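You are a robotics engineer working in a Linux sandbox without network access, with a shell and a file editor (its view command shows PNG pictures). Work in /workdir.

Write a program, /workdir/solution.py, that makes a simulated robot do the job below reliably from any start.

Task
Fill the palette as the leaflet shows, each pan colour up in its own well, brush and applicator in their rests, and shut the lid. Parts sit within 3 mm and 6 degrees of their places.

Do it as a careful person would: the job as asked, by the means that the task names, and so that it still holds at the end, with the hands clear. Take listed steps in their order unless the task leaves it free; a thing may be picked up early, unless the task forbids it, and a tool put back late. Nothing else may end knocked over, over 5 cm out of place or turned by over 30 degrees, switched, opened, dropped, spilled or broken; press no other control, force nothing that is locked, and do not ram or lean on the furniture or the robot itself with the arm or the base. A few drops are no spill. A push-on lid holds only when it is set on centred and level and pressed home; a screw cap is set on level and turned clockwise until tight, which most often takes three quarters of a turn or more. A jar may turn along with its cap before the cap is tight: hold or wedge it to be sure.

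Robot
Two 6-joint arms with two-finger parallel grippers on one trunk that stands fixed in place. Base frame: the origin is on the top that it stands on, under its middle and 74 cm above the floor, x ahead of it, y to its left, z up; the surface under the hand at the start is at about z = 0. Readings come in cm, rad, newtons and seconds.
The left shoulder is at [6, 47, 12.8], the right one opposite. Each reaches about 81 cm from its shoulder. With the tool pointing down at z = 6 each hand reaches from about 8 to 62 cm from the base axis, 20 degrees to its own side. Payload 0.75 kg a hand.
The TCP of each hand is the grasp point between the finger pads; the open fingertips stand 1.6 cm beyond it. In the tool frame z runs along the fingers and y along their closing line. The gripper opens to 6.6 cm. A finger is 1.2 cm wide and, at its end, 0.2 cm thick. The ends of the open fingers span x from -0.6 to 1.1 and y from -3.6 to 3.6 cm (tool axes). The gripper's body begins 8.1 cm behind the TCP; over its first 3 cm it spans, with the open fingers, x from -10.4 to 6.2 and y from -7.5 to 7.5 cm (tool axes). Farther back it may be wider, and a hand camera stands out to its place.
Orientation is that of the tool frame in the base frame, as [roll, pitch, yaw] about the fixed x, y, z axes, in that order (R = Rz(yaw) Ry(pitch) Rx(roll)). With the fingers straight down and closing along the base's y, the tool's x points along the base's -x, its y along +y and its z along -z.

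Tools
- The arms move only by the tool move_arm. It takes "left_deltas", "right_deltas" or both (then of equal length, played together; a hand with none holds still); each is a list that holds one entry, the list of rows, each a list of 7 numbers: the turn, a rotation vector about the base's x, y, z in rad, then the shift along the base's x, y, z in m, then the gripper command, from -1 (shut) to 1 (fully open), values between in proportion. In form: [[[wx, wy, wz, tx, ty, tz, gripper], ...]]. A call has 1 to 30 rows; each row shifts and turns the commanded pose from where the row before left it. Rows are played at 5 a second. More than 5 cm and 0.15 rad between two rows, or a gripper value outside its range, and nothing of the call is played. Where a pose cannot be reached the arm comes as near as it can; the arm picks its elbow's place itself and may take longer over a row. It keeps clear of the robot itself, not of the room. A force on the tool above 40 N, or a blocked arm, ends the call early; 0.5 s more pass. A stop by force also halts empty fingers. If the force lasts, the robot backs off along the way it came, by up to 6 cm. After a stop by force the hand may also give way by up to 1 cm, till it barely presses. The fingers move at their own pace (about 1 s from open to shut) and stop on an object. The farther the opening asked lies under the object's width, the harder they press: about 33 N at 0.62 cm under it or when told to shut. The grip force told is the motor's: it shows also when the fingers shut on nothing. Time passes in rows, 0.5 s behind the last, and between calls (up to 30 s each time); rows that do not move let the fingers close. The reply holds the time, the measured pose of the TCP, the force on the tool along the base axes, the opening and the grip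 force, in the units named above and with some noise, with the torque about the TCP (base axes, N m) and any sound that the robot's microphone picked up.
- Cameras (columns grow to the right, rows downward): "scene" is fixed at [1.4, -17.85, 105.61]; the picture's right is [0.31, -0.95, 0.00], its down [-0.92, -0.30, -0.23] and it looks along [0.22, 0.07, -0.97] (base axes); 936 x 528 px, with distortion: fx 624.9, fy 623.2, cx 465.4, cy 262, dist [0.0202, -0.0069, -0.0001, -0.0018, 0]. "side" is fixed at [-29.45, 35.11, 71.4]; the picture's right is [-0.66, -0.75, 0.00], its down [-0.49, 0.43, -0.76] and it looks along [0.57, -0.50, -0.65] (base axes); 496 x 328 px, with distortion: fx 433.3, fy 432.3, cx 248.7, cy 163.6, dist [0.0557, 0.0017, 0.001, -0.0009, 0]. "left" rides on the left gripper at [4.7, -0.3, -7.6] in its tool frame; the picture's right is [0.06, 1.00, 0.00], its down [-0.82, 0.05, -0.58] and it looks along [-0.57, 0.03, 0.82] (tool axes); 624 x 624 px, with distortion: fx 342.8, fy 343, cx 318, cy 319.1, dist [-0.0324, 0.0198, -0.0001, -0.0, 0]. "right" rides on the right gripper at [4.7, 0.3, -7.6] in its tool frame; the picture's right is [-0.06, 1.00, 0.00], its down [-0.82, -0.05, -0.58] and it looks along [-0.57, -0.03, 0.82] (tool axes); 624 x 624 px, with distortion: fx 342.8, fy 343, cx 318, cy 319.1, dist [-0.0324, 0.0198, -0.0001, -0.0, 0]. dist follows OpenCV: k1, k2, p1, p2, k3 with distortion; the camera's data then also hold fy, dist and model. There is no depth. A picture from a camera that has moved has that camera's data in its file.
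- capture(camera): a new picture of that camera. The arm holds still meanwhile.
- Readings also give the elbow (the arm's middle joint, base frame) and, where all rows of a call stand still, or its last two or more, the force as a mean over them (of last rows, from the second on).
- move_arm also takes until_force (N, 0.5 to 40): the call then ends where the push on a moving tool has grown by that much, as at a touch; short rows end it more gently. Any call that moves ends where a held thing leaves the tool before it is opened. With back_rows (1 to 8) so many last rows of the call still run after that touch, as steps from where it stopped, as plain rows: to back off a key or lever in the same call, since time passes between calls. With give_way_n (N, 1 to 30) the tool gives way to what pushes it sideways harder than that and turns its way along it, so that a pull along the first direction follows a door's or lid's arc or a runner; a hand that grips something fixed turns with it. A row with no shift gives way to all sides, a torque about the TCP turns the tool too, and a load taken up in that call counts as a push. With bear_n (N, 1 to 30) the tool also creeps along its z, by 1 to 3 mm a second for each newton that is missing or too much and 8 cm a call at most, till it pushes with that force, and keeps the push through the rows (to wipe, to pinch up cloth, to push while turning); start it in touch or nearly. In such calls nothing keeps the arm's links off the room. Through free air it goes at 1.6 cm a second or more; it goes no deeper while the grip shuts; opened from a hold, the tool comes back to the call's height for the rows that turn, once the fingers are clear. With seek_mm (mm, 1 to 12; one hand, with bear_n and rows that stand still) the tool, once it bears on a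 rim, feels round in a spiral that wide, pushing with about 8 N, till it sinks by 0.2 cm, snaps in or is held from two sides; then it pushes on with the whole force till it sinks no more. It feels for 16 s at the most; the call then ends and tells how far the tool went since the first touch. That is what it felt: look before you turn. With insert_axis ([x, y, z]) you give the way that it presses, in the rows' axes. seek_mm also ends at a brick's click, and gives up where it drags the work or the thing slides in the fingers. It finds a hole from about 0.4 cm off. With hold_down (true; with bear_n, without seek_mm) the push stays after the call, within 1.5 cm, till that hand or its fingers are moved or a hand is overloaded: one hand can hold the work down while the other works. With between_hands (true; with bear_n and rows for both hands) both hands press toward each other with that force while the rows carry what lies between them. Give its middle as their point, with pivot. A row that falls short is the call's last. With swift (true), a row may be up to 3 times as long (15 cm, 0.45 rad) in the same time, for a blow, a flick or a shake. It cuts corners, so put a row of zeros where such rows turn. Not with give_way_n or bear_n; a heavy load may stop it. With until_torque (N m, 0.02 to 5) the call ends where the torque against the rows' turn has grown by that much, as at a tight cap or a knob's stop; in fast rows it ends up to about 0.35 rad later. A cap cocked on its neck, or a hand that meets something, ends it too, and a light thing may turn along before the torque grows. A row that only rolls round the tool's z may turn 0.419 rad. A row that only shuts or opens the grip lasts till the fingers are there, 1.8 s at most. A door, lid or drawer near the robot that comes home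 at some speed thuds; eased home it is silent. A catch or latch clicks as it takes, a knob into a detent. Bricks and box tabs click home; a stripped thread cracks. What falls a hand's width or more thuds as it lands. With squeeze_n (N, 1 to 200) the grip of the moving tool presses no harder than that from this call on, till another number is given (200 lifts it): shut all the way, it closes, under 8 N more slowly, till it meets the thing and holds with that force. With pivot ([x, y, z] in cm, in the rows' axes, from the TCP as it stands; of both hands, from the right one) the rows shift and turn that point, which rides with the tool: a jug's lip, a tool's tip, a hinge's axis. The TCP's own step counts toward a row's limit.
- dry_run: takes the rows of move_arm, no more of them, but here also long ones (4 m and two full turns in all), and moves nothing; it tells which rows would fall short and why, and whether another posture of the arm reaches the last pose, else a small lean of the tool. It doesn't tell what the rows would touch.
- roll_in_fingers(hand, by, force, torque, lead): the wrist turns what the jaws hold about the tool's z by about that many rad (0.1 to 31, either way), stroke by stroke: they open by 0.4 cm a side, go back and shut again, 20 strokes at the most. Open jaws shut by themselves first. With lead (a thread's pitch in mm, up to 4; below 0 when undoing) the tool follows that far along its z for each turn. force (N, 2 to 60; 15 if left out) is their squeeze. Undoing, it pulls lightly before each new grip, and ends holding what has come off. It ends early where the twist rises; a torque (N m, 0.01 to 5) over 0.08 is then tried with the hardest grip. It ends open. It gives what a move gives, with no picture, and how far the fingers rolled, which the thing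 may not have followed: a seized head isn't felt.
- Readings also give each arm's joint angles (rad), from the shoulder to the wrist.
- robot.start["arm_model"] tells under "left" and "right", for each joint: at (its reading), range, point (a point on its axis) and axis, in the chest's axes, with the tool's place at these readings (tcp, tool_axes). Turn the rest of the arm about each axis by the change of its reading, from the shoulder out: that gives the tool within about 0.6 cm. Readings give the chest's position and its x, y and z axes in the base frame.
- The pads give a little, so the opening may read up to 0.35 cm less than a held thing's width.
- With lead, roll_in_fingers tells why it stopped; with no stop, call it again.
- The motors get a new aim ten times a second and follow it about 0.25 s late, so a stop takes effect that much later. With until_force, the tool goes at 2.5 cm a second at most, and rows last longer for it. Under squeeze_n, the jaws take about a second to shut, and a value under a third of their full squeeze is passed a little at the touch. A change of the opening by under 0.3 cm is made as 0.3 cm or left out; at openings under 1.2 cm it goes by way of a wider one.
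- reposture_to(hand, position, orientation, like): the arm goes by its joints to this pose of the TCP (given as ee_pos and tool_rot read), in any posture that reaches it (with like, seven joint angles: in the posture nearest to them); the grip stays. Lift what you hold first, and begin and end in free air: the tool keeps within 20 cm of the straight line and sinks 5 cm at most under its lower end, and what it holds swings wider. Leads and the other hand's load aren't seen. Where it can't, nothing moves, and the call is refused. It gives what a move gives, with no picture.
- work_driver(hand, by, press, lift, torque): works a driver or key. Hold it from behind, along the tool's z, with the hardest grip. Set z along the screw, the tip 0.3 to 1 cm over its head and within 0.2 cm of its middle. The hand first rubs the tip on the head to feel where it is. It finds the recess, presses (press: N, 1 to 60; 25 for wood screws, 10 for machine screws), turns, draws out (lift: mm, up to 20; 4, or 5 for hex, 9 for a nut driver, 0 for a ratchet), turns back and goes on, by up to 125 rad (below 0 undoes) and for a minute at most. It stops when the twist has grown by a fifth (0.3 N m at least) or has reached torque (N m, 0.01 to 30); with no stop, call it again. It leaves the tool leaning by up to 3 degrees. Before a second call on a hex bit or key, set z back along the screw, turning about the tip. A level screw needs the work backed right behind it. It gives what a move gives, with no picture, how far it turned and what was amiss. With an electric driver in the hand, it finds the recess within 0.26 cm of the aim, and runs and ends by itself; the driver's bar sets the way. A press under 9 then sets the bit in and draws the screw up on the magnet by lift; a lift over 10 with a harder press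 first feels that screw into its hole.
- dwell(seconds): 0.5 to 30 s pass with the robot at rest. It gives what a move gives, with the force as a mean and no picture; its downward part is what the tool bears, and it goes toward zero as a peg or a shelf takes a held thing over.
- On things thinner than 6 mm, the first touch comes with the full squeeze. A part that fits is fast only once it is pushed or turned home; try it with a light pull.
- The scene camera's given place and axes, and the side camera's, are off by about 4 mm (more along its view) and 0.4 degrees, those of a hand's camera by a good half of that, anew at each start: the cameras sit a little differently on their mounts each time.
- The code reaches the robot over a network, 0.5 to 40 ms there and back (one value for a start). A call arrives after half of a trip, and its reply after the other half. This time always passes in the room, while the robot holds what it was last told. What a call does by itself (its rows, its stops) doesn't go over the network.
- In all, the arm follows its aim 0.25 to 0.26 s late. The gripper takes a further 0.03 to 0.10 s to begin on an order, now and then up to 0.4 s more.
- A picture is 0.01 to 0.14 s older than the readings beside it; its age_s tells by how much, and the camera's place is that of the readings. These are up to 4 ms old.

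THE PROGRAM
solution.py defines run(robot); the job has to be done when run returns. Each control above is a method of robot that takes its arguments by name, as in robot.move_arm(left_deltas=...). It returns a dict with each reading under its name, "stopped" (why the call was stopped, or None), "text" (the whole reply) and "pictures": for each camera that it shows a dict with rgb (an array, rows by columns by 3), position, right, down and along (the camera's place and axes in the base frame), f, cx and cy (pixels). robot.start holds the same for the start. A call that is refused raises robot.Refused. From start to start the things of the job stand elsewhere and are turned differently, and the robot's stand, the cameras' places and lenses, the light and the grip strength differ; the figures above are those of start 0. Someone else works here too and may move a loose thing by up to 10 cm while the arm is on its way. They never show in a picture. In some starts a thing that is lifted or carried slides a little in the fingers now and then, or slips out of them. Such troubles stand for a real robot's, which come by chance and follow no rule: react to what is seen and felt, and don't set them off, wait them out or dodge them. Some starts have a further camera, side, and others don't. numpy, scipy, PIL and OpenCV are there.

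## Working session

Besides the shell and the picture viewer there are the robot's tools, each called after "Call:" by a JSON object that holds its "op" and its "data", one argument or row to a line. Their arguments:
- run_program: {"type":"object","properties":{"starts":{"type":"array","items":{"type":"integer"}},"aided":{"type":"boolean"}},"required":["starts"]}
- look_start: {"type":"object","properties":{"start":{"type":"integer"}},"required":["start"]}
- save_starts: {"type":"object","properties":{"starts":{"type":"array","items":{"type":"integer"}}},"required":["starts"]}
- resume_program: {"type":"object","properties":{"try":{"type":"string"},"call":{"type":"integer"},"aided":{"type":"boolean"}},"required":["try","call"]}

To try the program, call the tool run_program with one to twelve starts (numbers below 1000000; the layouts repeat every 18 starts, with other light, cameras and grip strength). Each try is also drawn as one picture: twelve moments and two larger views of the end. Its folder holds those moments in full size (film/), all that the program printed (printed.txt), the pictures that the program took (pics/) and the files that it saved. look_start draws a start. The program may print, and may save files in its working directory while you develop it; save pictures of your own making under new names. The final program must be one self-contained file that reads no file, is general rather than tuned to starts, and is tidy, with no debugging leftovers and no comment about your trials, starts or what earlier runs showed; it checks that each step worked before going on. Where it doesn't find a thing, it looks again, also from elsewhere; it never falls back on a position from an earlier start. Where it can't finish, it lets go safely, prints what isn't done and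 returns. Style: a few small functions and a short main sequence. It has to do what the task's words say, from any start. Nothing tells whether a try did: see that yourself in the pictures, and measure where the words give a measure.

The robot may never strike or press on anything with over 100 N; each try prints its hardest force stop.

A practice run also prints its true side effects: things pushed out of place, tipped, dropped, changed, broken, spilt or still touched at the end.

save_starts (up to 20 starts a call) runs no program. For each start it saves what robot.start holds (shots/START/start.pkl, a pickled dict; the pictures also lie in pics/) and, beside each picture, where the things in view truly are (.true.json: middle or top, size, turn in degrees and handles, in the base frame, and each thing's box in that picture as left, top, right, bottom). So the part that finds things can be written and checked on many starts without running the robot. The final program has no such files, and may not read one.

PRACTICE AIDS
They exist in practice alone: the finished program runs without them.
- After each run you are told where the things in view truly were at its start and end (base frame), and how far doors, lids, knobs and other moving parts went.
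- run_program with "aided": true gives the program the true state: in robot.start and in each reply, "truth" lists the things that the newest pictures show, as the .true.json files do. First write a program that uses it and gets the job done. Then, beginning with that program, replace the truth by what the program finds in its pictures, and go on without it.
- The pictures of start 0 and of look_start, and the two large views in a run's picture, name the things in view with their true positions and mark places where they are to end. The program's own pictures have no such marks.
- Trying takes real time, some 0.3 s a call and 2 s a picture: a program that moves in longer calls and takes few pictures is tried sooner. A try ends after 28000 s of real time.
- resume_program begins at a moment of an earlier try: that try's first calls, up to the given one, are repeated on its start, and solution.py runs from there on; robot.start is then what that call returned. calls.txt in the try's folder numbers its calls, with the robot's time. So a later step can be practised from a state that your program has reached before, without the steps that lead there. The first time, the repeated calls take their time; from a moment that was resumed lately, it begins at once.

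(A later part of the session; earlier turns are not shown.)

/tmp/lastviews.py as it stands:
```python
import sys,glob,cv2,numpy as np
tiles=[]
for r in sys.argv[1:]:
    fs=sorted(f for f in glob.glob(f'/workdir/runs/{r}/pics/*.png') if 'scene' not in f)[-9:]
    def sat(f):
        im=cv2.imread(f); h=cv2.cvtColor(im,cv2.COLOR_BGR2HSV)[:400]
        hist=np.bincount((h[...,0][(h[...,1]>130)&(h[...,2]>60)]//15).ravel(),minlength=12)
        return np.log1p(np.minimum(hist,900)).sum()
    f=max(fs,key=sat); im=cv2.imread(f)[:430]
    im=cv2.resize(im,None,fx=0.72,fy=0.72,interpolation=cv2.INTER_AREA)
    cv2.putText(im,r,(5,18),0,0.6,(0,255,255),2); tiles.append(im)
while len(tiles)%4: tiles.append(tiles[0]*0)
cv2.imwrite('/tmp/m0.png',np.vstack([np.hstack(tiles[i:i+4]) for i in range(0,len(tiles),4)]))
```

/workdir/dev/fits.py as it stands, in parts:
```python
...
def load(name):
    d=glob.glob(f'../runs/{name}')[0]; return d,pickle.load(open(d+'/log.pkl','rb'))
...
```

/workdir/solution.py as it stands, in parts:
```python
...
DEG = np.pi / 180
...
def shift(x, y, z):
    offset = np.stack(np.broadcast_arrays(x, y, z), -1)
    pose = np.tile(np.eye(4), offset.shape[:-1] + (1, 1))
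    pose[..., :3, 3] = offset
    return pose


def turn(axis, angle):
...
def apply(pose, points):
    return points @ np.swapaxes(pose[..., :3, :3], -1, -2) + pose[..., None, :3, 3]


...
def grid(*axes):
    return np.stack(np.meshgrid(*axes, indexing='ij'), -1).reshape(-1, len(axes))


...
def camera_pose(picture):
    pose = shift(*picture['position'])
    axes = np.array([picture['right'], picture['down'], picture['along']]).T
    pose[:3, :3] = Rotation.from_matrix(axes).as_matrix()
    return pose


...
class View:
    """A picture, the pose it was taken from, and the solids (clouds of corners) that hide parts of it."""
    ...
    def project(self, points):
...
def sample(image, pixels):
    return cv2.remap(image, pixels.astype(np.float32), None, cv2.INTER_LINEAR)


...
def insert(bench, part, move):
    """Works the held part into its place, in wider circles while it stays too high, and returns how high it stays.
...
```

Call:
{"op": "run_program", "data": {
  "starts": [119,121,122,123,124,125,126,127,128,129,130],
  "aided": false
}}

```text
start 119: the program ran to its end; ended at 761 s after 381 calls; force stops 0; side effects: none; picture: runs/038_start119/film.png
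truly, at the start (base frame, cm): cream colour palette middle [25.7, -7.0, 1.2], turned 168.0 degrees; square colour pan middle [34.0, -34.1, 1.1], turned -15.0 degrees; square colour pan middle [31.4, 14.3, 1.1], turned -88.0 degrees; square colour pan middle [41.9, -23.9, 0.7], turned 163.0 degrees; square colour pan middle [30.9, 26.7, 1.1], turned -88.0 degrees; square colour pan middle [40.4, 14.7, 1.1], turned -88.0 degrees; square colour pan middle [44.0, -33.0, 1.1], turned 133.0 degrees; square colour pan middle [28.4, -32.4, 1.1], turned 47.0 degrees; square colour pan middle [39.9, 27.1, 1.1], turned -88.0 degrees; square colour pan middle [31.2, 20.5, 1.1], turned -88.0 degrees; square colour pan middle [40.0, -45.7, 1.1], turned -90.0 degrees; round blusher pan middle [31.0, -45.7, 1.1], turned -90.0 degrees; round blusher pan middle [40.2, 20.9, 1.1], turned -88.0 degrees; lip brush middle [24.1, -39.5, 1.4], turned -90.0 degrees; sponge applicator middle [24.3, 20.2, 1.4], turned -88.0 degrees; palette lid middle [23.1, -19.0, 7.7], turned to 118.7 degrees (shut 0.0, open 120.0)
truly, at the end (base frame, cm): cream colour palette middle [25.8, -6.8, 1.2], turned 170.0 degrees; square colour pan middle [36.9, -13.3, 1.7], turned 170.0 degrees; square colour pan middle [32.3, -12.5, 1.7], turned 80.0 degrees; square colour pan middle [27.8, -11.7, 1.7], turned -10.0 degrees; square colour pan middle [23.3, -10.8, 1.7], turned 80.0 degrees; square colour pan middle [18.7, -10.0, 1.7], turned 80.0 degrees; square colour pan middle [37.7, -8.6, 1.7], turned -100.0 degrees; square colour pan middle [33.1, -7.8, 1.7], turned -100.0 degrees; square colour pan middle [28.6, -6.9, 1.7], turned -10.0 degrees; square colour pan middle [24.2, -6.1, 1.7], turned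 -10.0 degrees; square colour pan middle [19.7, -5.3, 1.7], turned -100.0 degrees; round blusher pan middle [13.5, -9.2, 1.7], turned -119.0 degrees; round blusher pan middle [14.5, -4.0, 1.7], turned 107.0 degrees; lip brush middle [33.7, -3.1, 2.0], turned 170.0 degrees; sponge applicator middle [20.0, -0.7, 2.0], turned -10.0 degrees; folded pyjama top middle [32.5, 47.2, 3.1], turned -90.0 degrees
truly, parts that move: palette lid turns from 0 (shut) to 120 (open) degrees: 118.7 at the start, -0 to 120 on the way, -0 at the end
the teal was no longer where it had been

start 121: the program ran to its end; ended at 758 s after 390 calls; force stops 0; side effects: none; picture: runs/038_start121/film.png
truly, at the start (base frame, cm): cream colour palette middle [28.8, -8.4, 1.2], turned 166.0 degrees; square colour pan middle [36.6, -29.8, 0.7], turned -11.0 degrees; square colour pan middle [31.0, 8.3, 1.1], turned -90.0 degrees; square colour pan middle [31.3, -30.8, 0.7], turned -68.0 degrees; square colour pan middle [31.0, 20.7, 1.1], turned -90.0 degrees; square colour pan middle [40.0, 8.3, 1.1], turned -90.0 degrees; square colour pan middle [36.4, -40.2, 1.1], turned 113.0 degrees; square colour pan middle [29.6, -44.4, 1.1], turned 92.0 degrees; square colour pan middle [40.0, 20.7, 1.1], turned -90.0 degrees; square colour pan middle [31.0, 14.5, 1.1], turned -90.0 degrees; square colour pan middle [40.0, -50.9, 1.1], turned -90.0 degrees; round blusher pan middle [31.0, -51.0, 1.1], turned -90.0 degrees; round blusher pan middle [40.0, 14.5, 1.1], turned -90.0 degrees; lip brush middle [24.0, -44.8, 1.4], turned -90.0 degrees; sponge applicator middle [24.0, 14.5, 1.4], turned -90.0 degrees; palette lid middle [25.9, -20.3, 7.7], turned to 118.7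 degrees (shut 0.0, open 120.0)
truly, at the end (base frame, cm): cream colour palette middle [29.1, -8.4, 1.2], turned 166.0 degrees; square colour pan middle [39.7, -15.6, 1.7], turned 166.0 degrees; square colour pan middle [35.2, -14.5, 1.7], turned 76.0 degrees; square colour pan middle [30.8, -13.4, 1.7], turned 76.0 degrees; square colour pan middle [26.3, -12.3, 1.7], turned 76.0 degrees; square colour pan middle [21.8, -11.2, 1.7], turned 166.0 degrees; square colour pan middle [40.8, -11.0, 1.7], turned 166.0 degrees; square colour pan middle [36.3, -9.9, 1.7], turned -104.0 degrees; square colour pan middle [31.8, -8.7, 1.7], turned 76.0 degrees; square colour pan middle [27.4, -7.7, 1.7], turned -14.0 degrees; square colour pan middle [22.9, -6.6, 1.7], turned -104.0 degrees; round blusher pan middle [16.6, -10.1, 1.7], turned -38.0 degrees; round blusher pan middle [17.8, -4.9, 1.7], turned 129.0 degrees; lip brush middle [36.9, -5.2, 2.0], turned -14.0 degrees; sponge applicator middle [23.4, -1.8, 2.0], turned -14.0 degrees; folded pyjama top middle [32.5, 42.2, 3.1], turned -90.0 degrees
truly, parts that move: palette lid turns from 0 (shut) to 120 (open) degrees: 118.7 at the start, -0 to 120 on the way, -0 at the end

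start 122: the program ran to its end; ended at 735 s after 371 calls; force stops 0; side effects: none; picture: runs/038_start122/film.png
truly, at the start (base frame, cm): cream colour palette middle [26.9, -8.9, 1.2], turned -174.0 degrees; square colour pan middle [30.5, -44.6, 1.1], turned -89.0 degrees; square colour pan middle [30.7, 9.5, 1.1], turned -88.0 degrees; square colour pan middle [37.4, -37.6, 1.1], turned -6.0 degrees; square colour pan middle [30.2, 21.9, 1.1], turned -88.0 degrees; square colour pan middle [39.7, 9.9, 1.1], turned -88.0 degrees; square colour pan middle [36.0, -45.2, 1.1], turned 167.0 degrees; square colour pan middle [32.0, -39.5, 1.1], turned -113.0 degrees; square colour pan middle [39.2, 22.3, 1.1], turned -88.0 degrees; square colour pan middle [30.4, 15.7, 1.1], turned -88.0 degrees; square colour pan middle [39.6, -50.7, 1.1], turned -89.0 degrees; round blusher pan middle [30.6, -50.8, 1.1], turned -89.0 degrees; round blusher pan middle [39.4, 16.1, 1.1], turned -88.0 degrees; lip brush middle [23.5, -44.7, 1.4], turned -89.0 degrees; sponge applicator middle [23.5, 15.4, 1.4], turned -88.0 degrees; palette lid middle [28.1, -21.1, 7.7], turned to 118.7 degrees (shut 0.0, open 120.0)
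truly, at the end (base frame, cm): cream colour palette middle [26.5, -8.6, 1.2], turned -173.0 degrees; square colour pan middle [39.0, -11.6, 1.7], turned -83.0 degrees; square colour pan middle [34.4, -12.2, 1.7], turned 97.0 degrees; square colour pan middle [29.9, -12.7, 1.7], turned -83.0 degrees; square colour pan middle [25.3, -13.2, 1.7], turned 97.0 degrees; square colour pan middle [20.7, -13.7, 1.7], turned -173.0 degrees; square colour pan middle [38.4, -6.8, 1.7], turned -83.0 degrees; square colour pan middle [33.8, -7.4, 1.7], turned -173.0 degrees; square colour pan middle [29.3, -7.9, 1.7], turned 97.0 degrees; square colour pan middle [24.7, -8.4, 1.7], turned 7.0 degrees; square colour pan middle [20.2, -9.0, 1.7], turned -83.0 degrees; round blusher pan middle [15.5, -14.5, 1.7], turned -50.0 degrees; round blusher pan middle [14.8, -9.2, 1.7], turned 101.0 degrees; lip brush middle [32.9, -2.7, 2.0], turned 7.0 degrees; sponge applicator middle [18.8, -4.4, 2.0], turned 7.0 degrees; folded pyjama top middle [32.5, 42.2, 3.1], turned -90.0 degrees
truly, parts that move: palette lid turns from 0 (shut) to 120 (open) degrees: 118.7 at the start, -0 to 120 on the way, -0 at the end

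start 123: the program ran to its end; ended at 714 s after 390 calls; force stops 0; side effects: none; picture: runs/038_start123/film.png
truly, at the start (base frame, cm): cream colour palette middle [34.3, -19.9, 1.2], turned -86.0 degrees; square colour pan middle [30.4, -45.8, 1.1], turned 30.0 degrees; square colour pan middle [31.1, 4.3, 1.1], turned -93.0 degrees; square colour pan middle [45.5, -46.9, 1.1], turned -95.0 degrees; square colour pan middle [31.7, 16.7, 1.1], turned -93.0 degrees; square colour pan middle [40.1, 3.8, 1.1], turned -93.0 degrees; square colour pan middle [41.1, -48.3, 1.1], turned -91.0 degrees; square colour pan middle [21.1, -32.9, 0.7], turned -134.0 degrees; square colour pan middle [40.7, 16.2, 1.1], turned -93.0 degrees; square colour pan middle [31.4, 10.5, 1.1], turned -93.0 degrees; square colour pan middle [41.0, -54.5, 1.1], turned -91.0 degrees; round blusher pan middle [32.0, -54.4, 1.1], turned -91.0 degrees; round blusher pan middle [40.4, 10.0, 1.1], turned -93.0 degrees; lip brush middle [25.2, -48.1, 1.4], turned -91.0 degrees; sponge applicator middle [24.5, 10.8, 1.4], turned -93.0 degrees; folded pyjama top middle [32.5, 37.2, 3.1], turned -90.0 degrees
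truly, at the end (base frame, cm): cream colour palette middle [34.1, -19.2, 1.2], turned -88.0 degrees; square colour pan middle [38.2, -7.1, 1.7], turned -178.0 degrees; square colour pan middle [38.3, -11.7, 1.7], turned -88.0 degrees; square colour pan middle [38.5, -16.3, 1.7], turned 92.0 degrees; square colour pan middle [38.7, -20.9, 1.7], turned -178.0 degrees; square colour pan middle [38.8, -25.5, 1.7], turned -88.0 degrees; square colour pan middle [33.4, -7.3, 1.7], turned 92.0 degrees; square colour pan middle [33.5, -11.8, 1.7], turned 2.0 degrees; square colour pan middle [33.7, -16.5, 1.7], turned 92.0 degrees; square colour pan middle [33.9, -21.0, 1.7], turned -88.0 degrees; square colour pan middle [34.0, -25.7, 1.7], turned 2.0 degrees; round blusher pan middle [39.1, -30.8, 1.7], turned 28.0 degrees; round blusher pan middle [33.8, -31.0, 1.7], turned -57.0 degrees; lip brush middle [28.9, -12.3, 2.0], turned 92.0 degrees; sponge applicator middle [29.3, -26.5, 2.0], turned -88.0 degrees; folded pyjama top middle [32.5, 37.2, 3.1], turned -90.0 degrees
truly, parts that move: palette lid turns from 0 (shut) to 120 (open) degrees: 118.4 at the start, -0 to 120 on the way, -0 at the end
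the teal was no longer where it had been

start 124: the program ran to its end; ended at 753 s after 383 calls; force stops 0; side effects: none; picture: runs/038_start124/film.png
truly, at the start (base frame, cm): cream colour palette middle [27.3, -11.2, 1.2], turned -167.0 degrees; square colour pan middle [31.4, -45.3, 1.1], turned -90.0 degrees; square colour pan middle [31.8, 7.9, 1.1], turned -83.0 degrees; square colour pan middle [40.4, -39.1, 1.1], turned -90.0 degrees; square colour pan middle [30.2, 20.2, 1.1], turned -83.0 degrees; square colour pan middle [40.7, 9.0, 1.1], turned -83.0 degrees; square colour pan middle [40.4, -45.3, 1.1], turned -90.0 degrees; square colour pan middle [24.0, -28.9, 0.7], turned 73.0 degrees; square colour pan middle [39.2, 21.3, 1.1], turned -83.0 degrees; square colour pan middle [31.0, 14.0, 1.1], turned -83.0 degrees; square colour pan middle [40.3, -51.5, 1.1], turned -90.0 degrees; round blusher pan middle [31.3, -51.5, 1.1], turned -90.0 degrees; round blusher pan middle [39.9, 15.1, 1.1], turned -83.0 degrees; lip brush middle [24.4, -45.2, 1.4], turned -90.0 degrees; sponge applicator middle [24.1, 13.2, 1.4], turned -83.0 degrees; palette lid middle [30.1, -23.1, 7.7], turned to 118.7 degrees (shut 0.0, open 120.0)
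truly, at the end (base frame, cm): cream colour palette middle [27.2, -10.9, 1.2], turned -168.0 degrees; square colour pan middle [39.8, -12.8, 1.7], turned 12.0 degrees; square colour pan middle [35.3, -13.7, 1.7], turned 102.0 degrees; square colour pan middle [30.9, -14.7, 1.7], turned 102.0 degrees; square colour pan middle [26.4, -15.7, 1.7], turned -168.0 degrees; square colour pan middle [21.9, -16.7, 1.7], turned -168.0 degrees; square colour pan middle [38.8, -8.1, 1.7], turned 12.0 degrees; square colour pan middle [34.3, -9.1, 1.7], turned -78.0 degrees; square colour pan middle [29.9, -10.0, 1.7], turned 102.0 degrees; square colour pan middle [25.4, -11.0, 1.7], turned 12.0 degrees; square colour pan middle [20.9, -11.9, 1.7], turned -78.0 degrees; round blusher pan middle [16.7, -17.9, 1.7], turned -93.0 degrees; round blusher pan middle [15.6, -12.7, 1.7], turned 151.0 degrees; lip brush middle [32.9, -4.6, 2.0], turned -168.0 degrees; sponge applicator middle [19.2, -7.6, 2.0], turned 12.0 degrees; folded pyjama top middle [32.5, 42.2, 3.1], turned -90.0 degrees
truly, parts that move: palette lid turns from 0 (shut) to 120 (open) degrees: 118.7 at the start, -0 to 120 on the way, -0 at the end
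the brown was no longer where it had been

start 125: the program ran to its end; ended at 787 s after 423 calls; force stops 0; side effects: none; picture: runs/038_start125/film.png
truly, at the start (base frame, cm): cream colour palette middle [27.8, -21.3, 1.2], turned 10.0 degrees; square colour pan middle [31.0, -44.5, 1.1], turned -90.0 degrees; square colour pan middle [30.5, 9.1, 1.1], turned -87.0 degrees; square colour pan middle [36.4, -41.9, 1.1], turned -115.0 degrees; square colour pan middle [29.7, 21.5, 1.1], turned -87.0 degrees; square colour pan middle [39.5, 9.6, 1.1], turned -87.0 degrees; square colour pan middle [43.6, -43.9, 1.1], turned -18.0 degrees; square colour pan middle [28.2, -37.4, 1.1], turned -144.0 degrees; square colour pan middle [38.7, 22.0, 1.1], turned -87.0 degrees; square colour pan middle [30.1, 15.3, 1.1], turned -87.0 degrees; square colour pan middle [40.0, -50.7, 1.1], turned -90.0 degrees; round blusher pan middle [31.0, -50.7, 1.1], turned -90.0 degrees; round blusher pan middle [39.1, 15.8, 1.1], turned -87.0 degrees; lip brush middle [24.1, -44.5, 1.4], turned -90.0 degrees; sponge applicator middle [23.2, 14.9, 1.4], turned -87.0 degrees; palette lid middle [25.6, -9.2, 7.7], turned to 118.7 degrees (shut 0.0, open 120.0)
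truly, at the end (base frame, cm): cream colour palette middle [26.6, -21.8, 1.2], turned 10.0 degrees; square colour pan middle [14.0, -19.4, 1.7], turned -170.0 degrees; square colour pan middle [18.6, -18.6, 1.7], turned 10.0 degrees; square colour pan middle [23.1, -17.8, 1.7], turned 10.0 degrees; square colour pan middle [27.6, -17.0, 1.7], turned 100.0 degrees; square colour pan middle [32.2, -16.2, 1.7], turned -170.0 degrees; square colour pan middle [14.8, -24.1, 1.7], turned -80.0 degrees; square colour pan middle [19.4, -23.3, 1.7], turned -170.0 degrees; square colour pan middle [23.9, -22.6, 1.7], turned -80.0 degrees; square colour pan middle [28.4, -21.7, 1.7], turned -80.0 degrees; square colour pan middle [32.9, -21.0, 1.7], turned 10.0 degrees; round blusher pan middle [37.3, -15.2, 1.7], turned 119.0 degrees; round blusher pan middle [38.2, -20.4, 1.7], turned 16.0 degrees; lip brush middle [20.6, -27.9, 2.0], turned -170.0 degrees; sponge applicator middle [34.4, -25.5, 2.0], turned -170.0 degrees; folded pyjama top middle [32.5, 42.2, 3.1], turned -90.0 degrees
truly, parts that move: palette lid turns from 0 (shut) to 120 (open) degrees: 118.7 at the start, -0 to 120 on the way, -0 at the end
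the orange was no longer where it had been

start 126: the program ran to its end; ended at 833 s after 431 calls; force stops 0; side effects: none; picture: runs/038_start126/film.png
truly, at the start (base frame, cm): cream colour palette middle [25.5, -12.2, 1.2], turned 8.0 degrees; square colour pan middle [34.3, -44.7, 1.1], turned 129.0 degrees; square colour pan middle [30.2, 9.7, 1.1], turned -88.0 degrees; square colour pan middle [39.9, -40.2, 1.1], turned -5.0 degrees; square colour pan middle [29.8, 22.1, 1.1], turned -88.0 degrees; square colour pan middle [39.2, 10.0, 1.1], turned -88.0 degrees; square colour pan middle [23.5, -30.6, 0.7], turned 30.0 degrees; square colour pan middle [28.8, -30.8, 0.7], turned -47.0 degrees; square colour pan middle [38.8, 22.4, 1.1], turned -88.0 degrees; square colour pan middle [30.0, 15.9, 1.1], turned -88.0 degrees; square colour pan middle [40.4, -51.3, 1.1], turned -91.0 degrees; round blusher pan middle [31.4, -51.1, 1.1], turned -91.0 degrees; round blusher pan middle [39.0, 16.2, 1.1], turned -88.0 degrees; lip brush middle [24.6, -44.7, 1.4], turned -91.0 degrees; sponge applicator middle [23.0, 15.7, 1.4], turned -88.0 degrees; palette lid middle [23.8, 0.0, 7.7], turned to 118.7 degrees (shut 0.0, open 120.0)
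truly, at the end (base frame, cm): cream colour palette middle [24.9, -12.8, 1.2], turned 9.0 degrees; square colour pan middle [12.3, -10.3, 1.7], turned -81.0 degrees; square colour pan middle [16.9, -9.6, 1.7], turned -171.0 degrees; square colour pan middle [21.4, -8.8, 1.7], turned 99.0 degrees; square colour pan middle [26.0, -8.1, 1.7], turned 9.0 degrees; square colour pan middle [30.5, -7.4, 1.7], turned -171.0 degrees; square colour pan middle [13.1, -15.0, 1.7], turned -81.0 degrees; square colour pan middle [17.6, -14.3, 1.7], turned -81.0 degrees; square colour pan middle [22.1, -13.6, 1.7], turned 99.0 degrees; square colour pan middle [26.7, -12.8, 1.7], turned -171.0 degrees; square colour pan middle [31.2, -12.2, 1.7], turned 9.0 degrees; round blusher pan middle [35.7, -6.5, 1.7], turned 109.0 degrees; round blusher pan middle [36.5, -11.7, 1.7], turned 21.0 degrees; lip brush middle [18.6, -18.9, 2.0], turned -171.0 degrees; sponge applicator middle [32.4, -16.7, 2.0], turned -172.0 degrees; folded pyjama top middle [32.5, 42.2, 3.1], turned -90.0 degrees
truly, parts that move: palette lid turns from 0 (shut) to 120 (open) degrees: 118.7 at the start, -0 to 120 on the way, -0 at the end
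the palette was not where it was expected

start 127: the program ran to its end; ended at 742 s after 389 calls; force stops 0; side effects: none; picture: runs/038_start127/film.png
truly, at the start (base frame, cm): cream colour palette middle [26.4, -16.6, 1.2], turned -175.0 degrees; square colour pan middle [32.7, -41.6, 1.1], turned -45.0 degrees; square colour pan middle [30.9, 8.4, 1.1], turned -90.0 degrees; square colour pan middle [40.0, -38.3, 1.1], turned -90.0 degrees; square colour pan middle [30.7, 20.8, 1.1], turned -90.0 degrees; square colour pan middle [39.9, 8.5, 1.1], turned -90.0 degrees; square colour pan middle [40.0, -44.5, 1.1], turned -90.0 degrees; square colour pan middle [27.8, -36.9, 1.1], turned -89.0 degrees; square colour pan middle [39.7, 20.9, 1.1], turned -90.0 degrees; square colour pan middle [30.8, 14.6, 1.1], turned -90.0 degrees; square colour pan middle [40.0, -50.7, 1.1], turned -90.0 degrees; round blusher pan middle [31.0, -50.7, 1.1], turned -90.0 degrees; round blusher pan middle [39.8, 14.7, 1.1], turned -90.0 degrees; lip brush middle [24.1, -44.5, 1.4], turned -90.0 degrees; sponge applicator middle [23.9, 14.6, 1.4], turned -90.0 degrees; palette lid middle [27.4, -28.8, 7.7], turned to 118.7 degrees (shut 0.0, open 120.0)
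truly, at the end (base frame, cm): cream colour palette middle [25.7, -17.1, 1.2], turned -175.0 degrees; square colour pan middle [38.1, -20.5, 1.7], turned 95.0 degrees; square colour pan middle [33.5, -20.9, 1.7], turned 95.0 degrees; square colour pan middle [29.0, -21.3, 1.7], turned 95.0 degrees; square colour pan middle [24.4, -21.8, 1.7], turned -85.0 degrees; square colour pan middle [19.8, -22.2, 1.7], turned 95.0 degrees; square colour pan middle [37.6, -15.7, 1.7], turned 5.0 degrees; square colour pan middle [33.1, -16.1, 1.7], turned 95.0 degrees; square colour pan middle [28.5, -16.5, 1.7], turned 95.0 degrees; square colour pan middle [23.9, -17.0, 1.7], turned 5.0 degrees; square colour pan middle [19.3, -17.4, 1.7], turned -85.0 degrees; round blusher pan middle [14.5, -22.8, 1.7], turned 4.0 degrees; round blusher pan middle [14.0, -17.5, 1.7], turned 153.0 degrees; lip brush middle [32.2, -11.5, 2.0], turned 5.0 degrees; sponge applicator middle [18.3, -12.7, 2.0], turned -175.0 degrees; folded pyjama top middle [32.5, 42.2, 3.1], turned -90.0 degrees
truly, parts that move: palette lid turns from 0 (shut) to 120 (open) degrees: 118.7 at the start, -0 to 120 on the way, -0 at the end

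start 128: the program ran to its end; ended at 684 s after 359 calls; force stops 0; side effects: none; picture: runs/038_start128/film.png
truly, at the start (base frame, cm): cream colour palette middle [23.2, -8.6, 1.2], turned -161.0 degrees; square colour pan middle [32.1, -39.7, 1.1], turned -13.0 degrees; square colour pan middle [29.6, 15.1, 1.1], turned -94.0 degrees; square colour pan middle [42.1, -33.5, 1.1], turned 131.0 degrees; square colour pan middle [30.5, 27.5, 1.1], turned -94.0 degrees; square colour pan middle [38.6, 14.5, 1.1], turned -94.0 degrees; square colour pan middle [39.2, -38.8, 1.1], turned -90.0 degrees; square colour pan middle [31.3, -32.7, 1.1], turned 46.0 degrees; square colour pan middle [39.5, 26.8, 1.1], turned -94.0 degrees; square colour pan middle [30.1, 21.3, 1.1], turned -94.0 degrees; square colour pan middle [39.2, -45.0, 1.1], turned -90.0 degrees; round blusher pan middle [30.2, -45.0, 1.1], turned -90.0 degrees; round blusher pan middle [39.1, 20.6, 1.1], turned -94.0 degrees; lip brush middle [23.3, -38.8, 1.4], turned -90.0 degrees; sponge applicator middle [23.2, 21.9, 1.4], turned -94.0 degrees; palette lid middle [27.3, -20.2, 7.7], turned to 118.7 degrees (shut 0.0, open 120.0)
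truly, at the end (base frame, cm): cream colour palette middle [23.1, -8.4, 1.2], turned -159.0 degrees; square colour pan middle [35.9, -8.4, 1.7], turned -159.0 degrees; square colour pan middle [31.6, -10.0, 1.7], turned 21.0 degrees; square colour pan middle [27.3, -11.6, 1.7], turned -69.0 degrees; square colour pan middle [23.0, -13.2, 1.7], turned 111.0 degrees; square colour pan middle [18.7, -14.8, 1.7], turned 111.0 degrees; square colour pan middle [34.3, -3.8, 1.7], turned 21.0 degrees; square colour pan middle [29.9, -5.5, 1.7], turned -159.0 degrees; square colour pan middle [25.7, -7.1, 1.7], turned 111.0 degrees; square colour pan middle [21.4, -8.7, 1.7], turned 21.0 degrees; square colour pan middle [17.1, -10.3, 1.7], turned -69.0 degrees; round blusher pan middle [13.8, -16.8, 1.7], turned -73.0 degrees; round blusher pan middle [11.9, -11.8, 1.7], turned 123.0 degrees; lip brush middle [28.0, -1.2, 2.0], turned -159.0 degrees; sponge applicator middle [14.8, -6.2, 2.0], turned 20.0 degrees; folded pyjama top middle [32.5, 47.2, 3.1], turned -90.0 degrees
truly, parts that move: palette lid turns from 0 (shut) to 120 (open) degrees: 118.7 at the start, -0 to 120 on the way, -0 at the end

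start 129: the program ran to its end; ended at 893 s after 455 calls; force stops 0; side effects: none; picture: runs/038_start129/film.png
truly, at the start (base frame, cm): cream colour palette middle [26.2, -10.1, 1.2], turned 14.0 degrees; square colour pan middle [37.2, -44.5, 1.1], turned -70.0 degrees; square colour pan middle [30.4, 8.6, 1.1], turned -92.0 degrees; square colour pan middle [20.1, -29.2, 0.7], turned 126.0 degrees; square colour pan middle [30.8, 21.0, 1.1], turned -92.0 degrees; square colour pan middle [39.4, 8.2, 1.1], turned -92.0 degrees; square colour pan middle [30.3, -39.5, 1.1], turned 105.0 degrees; square colour pan middle [38.3, -35.9, 1.1], turned -91.0 degrees; square colour pan middle [39.8, 20.6, 1.1], turned -92.0 degrees; square colour pan middle [30.6, 14.8, 1.1], turned -92.0 degrees; square colour pan middle [40.0, -50.7, 1.1], turned -90.0 degrees; round blusher pan middle [31.0, -50.7, 1.1], turned -90.0 degrees; round blusher pan middle [39.6, 14.4, 1.1], turned -92.0 degrees; lip brush middle [24.1, -44.5, 1.4], turned -90.0 degrees; sponge applicator middle [23.7, 15.0, 1.4], turned -92.0 degrees; palette lid middle [23.4, 1.8, 7.7], turned to 118.7 degrees (shut 0.0, open 120.0)
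truly, at the end (base frame, cm): cream colour palette middle [25.8, -10.2, 1.2], turned 14.0 degrees; square colour pan middle [13.1, -8.7, 1.7], turned 104.0 degrees; square colour pan middle [17.5, -7.6, 1.7], turned -167.0 degrees; square colour pan middle [22.1, -6.5, 1.7], turned 14.0 degrees; square colour pan middle [26.5, -5.4, 1.7], turned 104.0 degrees; square colour pan middle [31.0, -4.3, 1.7], turned -167.0 degrees; square colour pan middle [14.2, -13.3, 1.7], turned 14.0 degrees; square colour pan middle [18.7, -12.2, 1.7], turned -166.0 degrees; square colour pan middle [23.1, -11.2, 1.7], turned 104.0 degrees; square colour pan middle [27.6, -10.1, 1.7], turned 103.0 degrees; square colour pan middle [32.1, -9.0, 1.7], turned -76.0 degrees; round blusher pan middle [36.1, -3.0, 1.7], turned 175.0 degrees; round blusher pan middle [37.3, -8.1, 1.7], turned 13.0 degrees; lip brush middle [20.1, -16.7, 2.0], turned -166.0 degrees; sponge applicator middle [33.8, -13.4, 2.0], turned -167.0 degrees; folded pyjama top middle [32.5, 42.2, 3.1], turned -90.0 degrees
truly, parts that move: palette lid turns from 0 (shut) to 120 (open) degrees: 118.7 at the start, -0 to 120 on the way, -0 at the end

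start 130: the program ran to its end; ended at 770 s after 405 calls; force stops 0; side effects: none; picture: runs/038_start130/film.png
truly, at the start (base frame, cm): cream colour palette middle [35.1, -15.4, 1.2], turned -97.0 degrees; square colour pan middle [44.2, -42.4, 1.1], turned 82.0 degrees; square colour pan middle [31.1, 9.8, 1.1], turned -90.0 degrees; square colour pan middle [42.4, -35.2, 1.1], turned 95.0 degrees; square colour pan middle [31.2, 22.2, 1.1], turned -90.0 degrees; square colour pan middle [40.1, 9.8, 1.1], turned -90.0 degrees; square colour pan middle [36.2, -38.8, 1.1], turned 38.0 degrees; square colour pan middle [30.7, -37.6, 1.1], turned -90.0 degrees; square colour pan middle [40.2, 22.2, 1.1], turned -90.0 degrees; square colour pan middle [31.2, 16.0, 1.1], turned -90.0 degrees; square colour pan middle [39.7, -49.9, 1.1], turned -90.0 degrees; round blusher pan middle [30.7, -50.0, 1.1], turned -90.0 degrees; round blusher pan middle [40.2, 16.0, 1.1], turned -90.0 degrees; lip brush middle [23.7, -43.8, 1.4], turned -90.0 degrees; sponge applicator middle [24.2, 16.0, 1.4], turned -90.0 degrees; left pan tray middle [33.7, 16.0, 0.9], turned -90.0 degrees
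truly, at the end (base frame, cm): cream colour palette middle [34.2, -15.7, 1.2], turned -98.0 degrees; square colour pan middle [40.3, -4.3, 1.7], turned 82.0 degrees; square colour pan middle [39.6, -8.9, 1.7], turned 172.0 degrees; square colour pan middle [39.1, -13.5, 1.7], turned -8.0 degrees; square colour pan middle [38.4, -18.0, 1.7], turned 82.0 degrees; square colour pan middle [37.8, -22.6, 1.7], turned 172.0 degrees; square colour pan middle [35.5, -3.7, 1.7], turned -8.0 degrees; square colour pan middle [34.9, -8.3, 1.7], turned -98.0 degrees; square colour pan middle [34.3, -12.8, 1.7], turned 83.0 degrees; square colour pan middle [33.7, -17.4, 1.7], turned 172.0 degrees; square colour pan middle [33.1, -21.9, 1.7], turned -8.0 degrees; round blusher pan middle [37.2, -27.9, 1.7], turned 35.0 degrees; round blusher pan middle [32.0, -27.2, 1.7], turned -86.0 degrees; lip brush middle [30.2, -7.9, 2.0], turned -98.0 degrees; sponge applicator middle [28.3, -21.8, 2.0], turned -98.0 degrees; folded pyjama top middle [32.5, 42.2, 3.1], turned -90.0 degrees
truly, parts that move: palette lid turns from 0 (shut) to 120 (open) degrees: 118.4 at the start, -0 to 120 on the way, -0 at the end
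```

```bash
cd /workdir && sed -i "s|fs=sorted(f for f in glob.glob(f'/workdir/runs/{r}/pics/\*.png') if 'scene' not in f)\[-9:\]|fs=sorted((f for f in glob.glob(f'/workdir/runs/{r}/pics/*.png') if 'scene' not in f),key=lambda f:int(f.split('/')[-1].split('_')[0]))[-6:]|" /tmp/lastviews.py && python /tmp/lastviews.py $(for s in 119 121 122 123 124 125 126 127 128 129 130; do echo 038_start$s; done)
python - <<'EOF'
import numpy as np
D={
119:[(36.9,-13.3,170),(32.3,-12.5,80),(27.8,-11.7,-10),(23.3,-10.8,80),(18.7,-10.0,80),(37.7,-8.6,-100),(33.1,-7.8,-100),(28.6,-6.9,-10),(24.2,-6.1,-10),(19.7,-5.3,-100),(13.5,-9.2,0),(14.5,-4.0,0),(33.7,-3.1,170),(20.0,-0.7,-10)],
121:[(39.7,-15.6,166),(35.2,-14.5,76),(30.8,-13.4,76),(26.3,-12.3,76),(21.8,-11.2,166),(40.8,-11.0,166),(36.3,-9.9,-104),(31.8,-8.7,76),(27.4,-7.7,-14),(22.9,-6.6,-104),(16.6,-10.1,0),(17.8,-4.9,0),(36.9,-5.2,-14),(23.4,-1.8,-14)],
122:[(39.0,-11.6,-83),(34.4,-12.2,97),(29.9,-12.7,-83),(25.3,-13.2,97),(20.7,-13.7,-173),(38.4,-6.8,-83),(33.8,-7.4,-173),(29.3,-7.9,97),(24.7,-8.4,7),(20.2,-9.0,-83),(15.5,-14.5,0),(14.8,-9.2,0),(32.9,-2.7,7),(18.8,-4.4,7)],
123:[(38.2,-7.1,-178),(38.3,-11.7,-88),(38.5,-16.3,92),(38.7,-20.9,-178),(38.8,-25.5,-88),(33.4,-7.3,92),(33.5,-11.8,2),(33.7,-16.5,92),(33.9,-21.0,-88),(34.0,-25.7,2),(39.1,-30.8,0),(33.8,-31.0,0),(28.9,-12.3,92),(29.3,-26.5,-88)],
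124:[(39.8,-12.8,12),(35.3,-13.7,102),(30.9,-14.7,102),(26.4,-15.7,-168),(21.9,-16.7,-168),(38.8,-8.1,12),(34.3,-9.1,-78),(29.9,-10.0,102),(25.4,-11.0,12),(20.9,-11.9,-78),(16.7,-17.9,0),(15.6,-12.7,0),(32.9,-4.6,-168),(19.2,-7.6,12)],
125:[(14.0,-19.4,-170),(18.6,-18.6,10),(23.1,-17.8,10),(27.6,-17.0,100),(32.2,-16.2,-170),(14.8,-24.1,-80),(19.4,-23.3,-170),(23.9,-22.6,-80),(28.4,-21.7,-80),(32.9,-21.0,10),(37.3,-15.2,0),(38.2,-20.4,0),(20.6,-27.9,-170),(34.4,-25.5,-170)],
126:[(12.3,-10.3,-81),(16.9,-9.6,-171),(21.4,-8.8,99),(26.0,-8.1,9),(30.5,-7.4,-171),(13.1,-15.0,-81),(17.6,-14.3,-81),(22.1,-13.6,99),(26.7,-12.8,-171),(31.2,-12.2,9),(35.7,-6.5,0),(36.5,-11.7,0),(18.6,-18.9,-171),(32.4,-16.7,-172)],
127:[(38.1,-20.5,95),(33.5,-20.9,95),(29.0,-21.3,95),(24.4,-21.8,-85),(19.8,-22.2,95),(37.6,-15.7,5),(33.1,-16.1,95),(28.5,-16.5,95),(23.9,-17.0,5),(19.3,-17.4,-85),(14.5,-22.8,0),(14.0,-17.5,0),(32.2,-11.5,5),(18.3,-12.7,-175)],
128:[(35.9,-8.4,-159),(31.6,-10.0,21),(27.3,-11.6,-69),(23.0,-13.2,111),(18.7,-14.8,111),(34.3,-3.8,21),(29.9,-5.5,-159),(25.7,-7.1,111),(21.4,-8.7,21),(17.1,-10.3,-69),(13.8,-16.8,0),(11.9,-11.8,0),(28.0,-1.2,-159),(14.8,-6.2,20)],
129:[(13.1,-8.7,104),(17.5,-7.6,-167),(22.1,-6.5,14),(26.5,-5.4,104),(31.0,-4.3,-167),(14.2,-13.3,14),(18.7,-12.2,-166),(23.1,-11.2,104),(27.6,-10.1,103),(32.1,-9.0,-76),(36.1,-3.0,0),(37.3,-8.1,0),(20.1,-16.7,-166),(33.8,-13.4,-167)],
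130:[(40.3,-4.3,82),(39.6,-8.9,172),(39.1,-13.5,-8),(38.4,-18.0,82),(37.8,-22.6,172),(35.5,-3.7,-8),(34.9,-8.3,-98),(34.3,-12.8,83),(33.7,-17.4,172),(33.1,-21.9,-8),(37.2,-27.9,0),(32.0,-27.2,0),(30.2,-7.9,-98),(28.3,-21.8,-98)],
}
W=np.array([(4.6*c-12.01,y) for y in (4.47,-0.33) for c in range(5)]+[(11.69,4.6),(11.69,-0.72),(-7,-5),(7,-5)])@[1,1j]
for s,P in D.items():
    P=np.array(P); p=P[:,0]+1j*P[:,1]
    w=W[:12]-W[:12].mean(); rot=np.vdot(w,p[:12]-p[:12].mean()); rot/=abs(rot)
    e=(p-p[:12].mean())/rot+W[:12].mean()-W
    da=(P[:,2]-np.degrees(np.angle(rot))+45)%90-45
    print(s,'pans %.2f'%np.abs(e[:12]).max(),'sticks %.2f'%np.abs(e[12:]).max(),'turn %.1f'%np.abs(np.r_[da[:10],da[12:]]).max())
EOF
cmp solution.py runs/038_start130/solution.py && echo "file unchanged"; grep -c -i -E 'truth|debug|pickle|open\(' solution.py
```

```text
119 pans 0.09 sticks 0.19 turn 0.3
121 pans 0.08 sticks 0.14 turn 0.3
122 pans 0.07 sticks 0.20 turn 0.3
123 pans 0.08 sticks 0.14 turn 0.1
124 pans 0.08 sticks 0.11 turn 0.2
125 pans 0.07 sticks 0.06 turn 0.1
126 pans 0.07 sticks 0.17 turn 0.9
127 pans 0.07 sticks 0.12 turn 0.4
128 pans 0.08 sticks 0.08 turn 0.5
129 pans 0.08 sticks 0.08 turn 0.6
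130 pans 0.06 sticks 0.16 turn 0.6
file unchanged
0
```

View /tmp/m0.png

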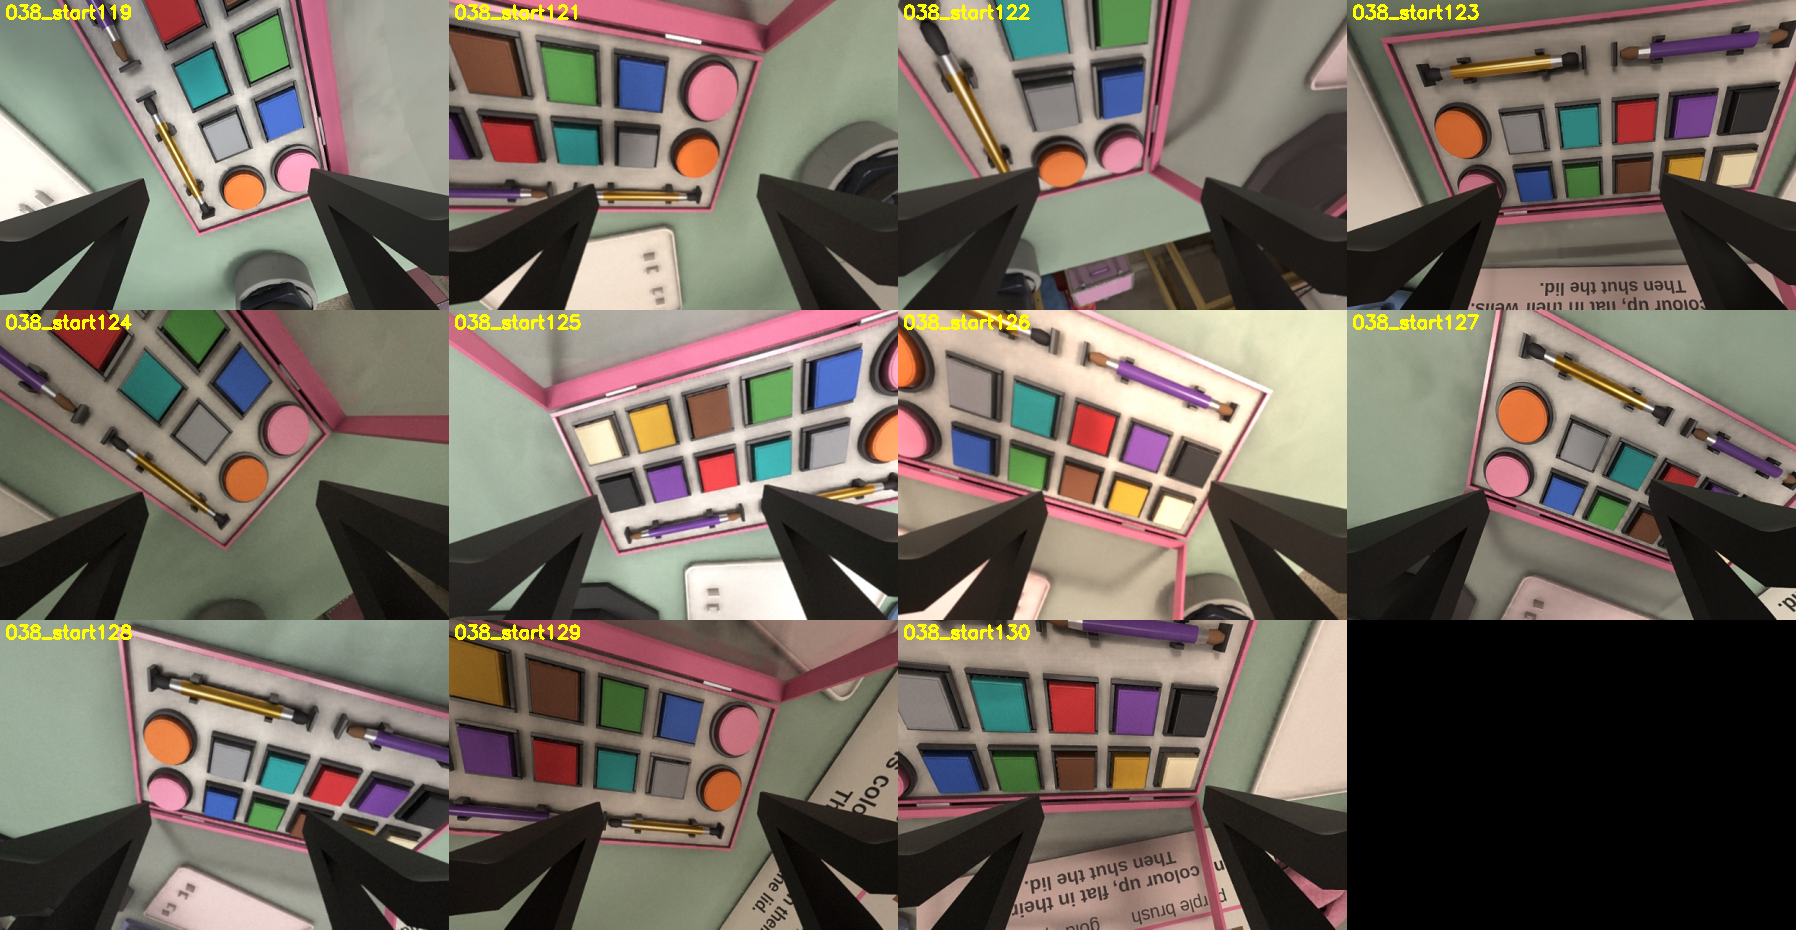

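```bash
cd /workdir && cat > dev/t73.py <<'EOF'
import sys,glob,json; sys.path.insert(0,'/workdir')
from solution import *
from PIL import Image
P={119:(25.8,-6.8,170),121:(29.1,-8.4,166),122:(26.5,-8.6,-173),123:(34.1,-19.2,-88),124:(27.2,-10.9,-168),125:(26.6,-21.8,10),126:(24.9,-12.8,9),127:(25.7,-17.1,-175),128:(23.1,-8.4,-159),129:(25.8,-10.2,14),130:(34.2,-15.7,-98)}
T=[]
for s,(x,y,a) in P.items():
    f=max(glob.glob(f'/workdir/runs/038_start{s}/pics/*scene.png'),key=lambda f:int(f.split('/')[-1].split('_')[0]))
    L=json.load(open(f[:-3]+'json')); L['rgb']=np.array(Image.open(f).convert('RGB')); v=View(L,camera_pose(L))
    g=grid(np.arange(9,-9,-.1),np.arange(-17,17,.1),[2.3])[:,[1,0,2]].reshape(180,340,3)
    im=np.ascontiguousarray(sample(L['rgb'],v.project(apply(shift(x,y,0)@turn(Z,a*DEG),g)))[...,::-1]); cv2.putText(im,str(s),(3,14),0,.5,(0,255,255),2); T.append(im)
T.append(T[0]*0); cv2.imwrite('/tmp/m0.png',np.vstack([np.hstack(T[i:i+4]) for i in (0,4,8)]))
EOF
dev/pd t73.py
```

```text
(no output)
```

View /tmp/m0.png

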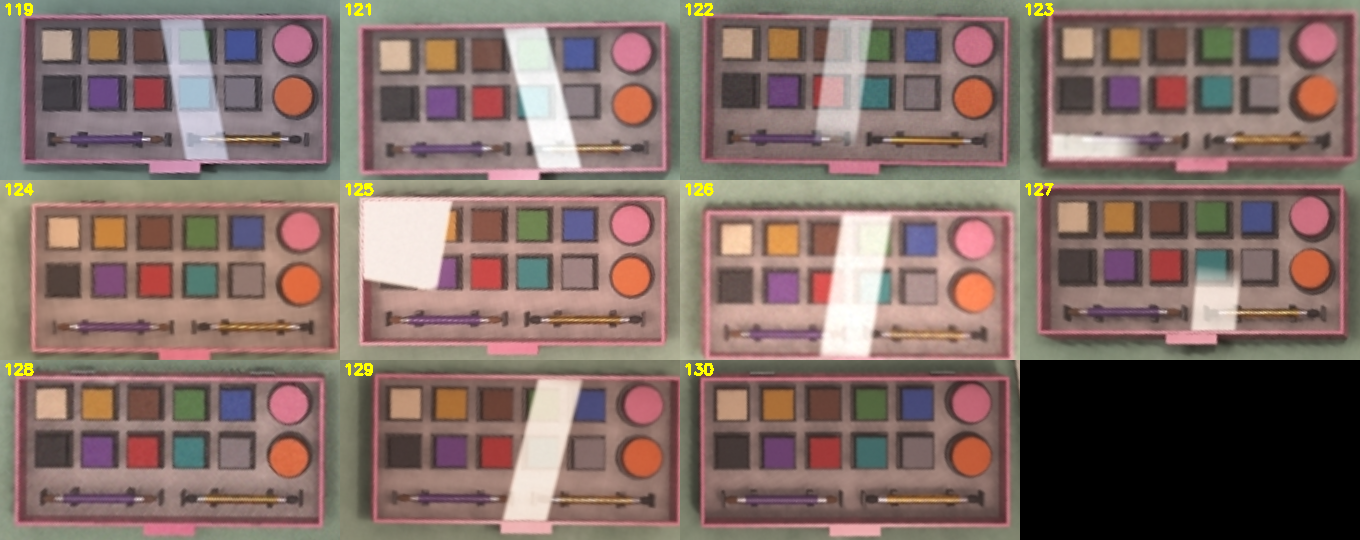

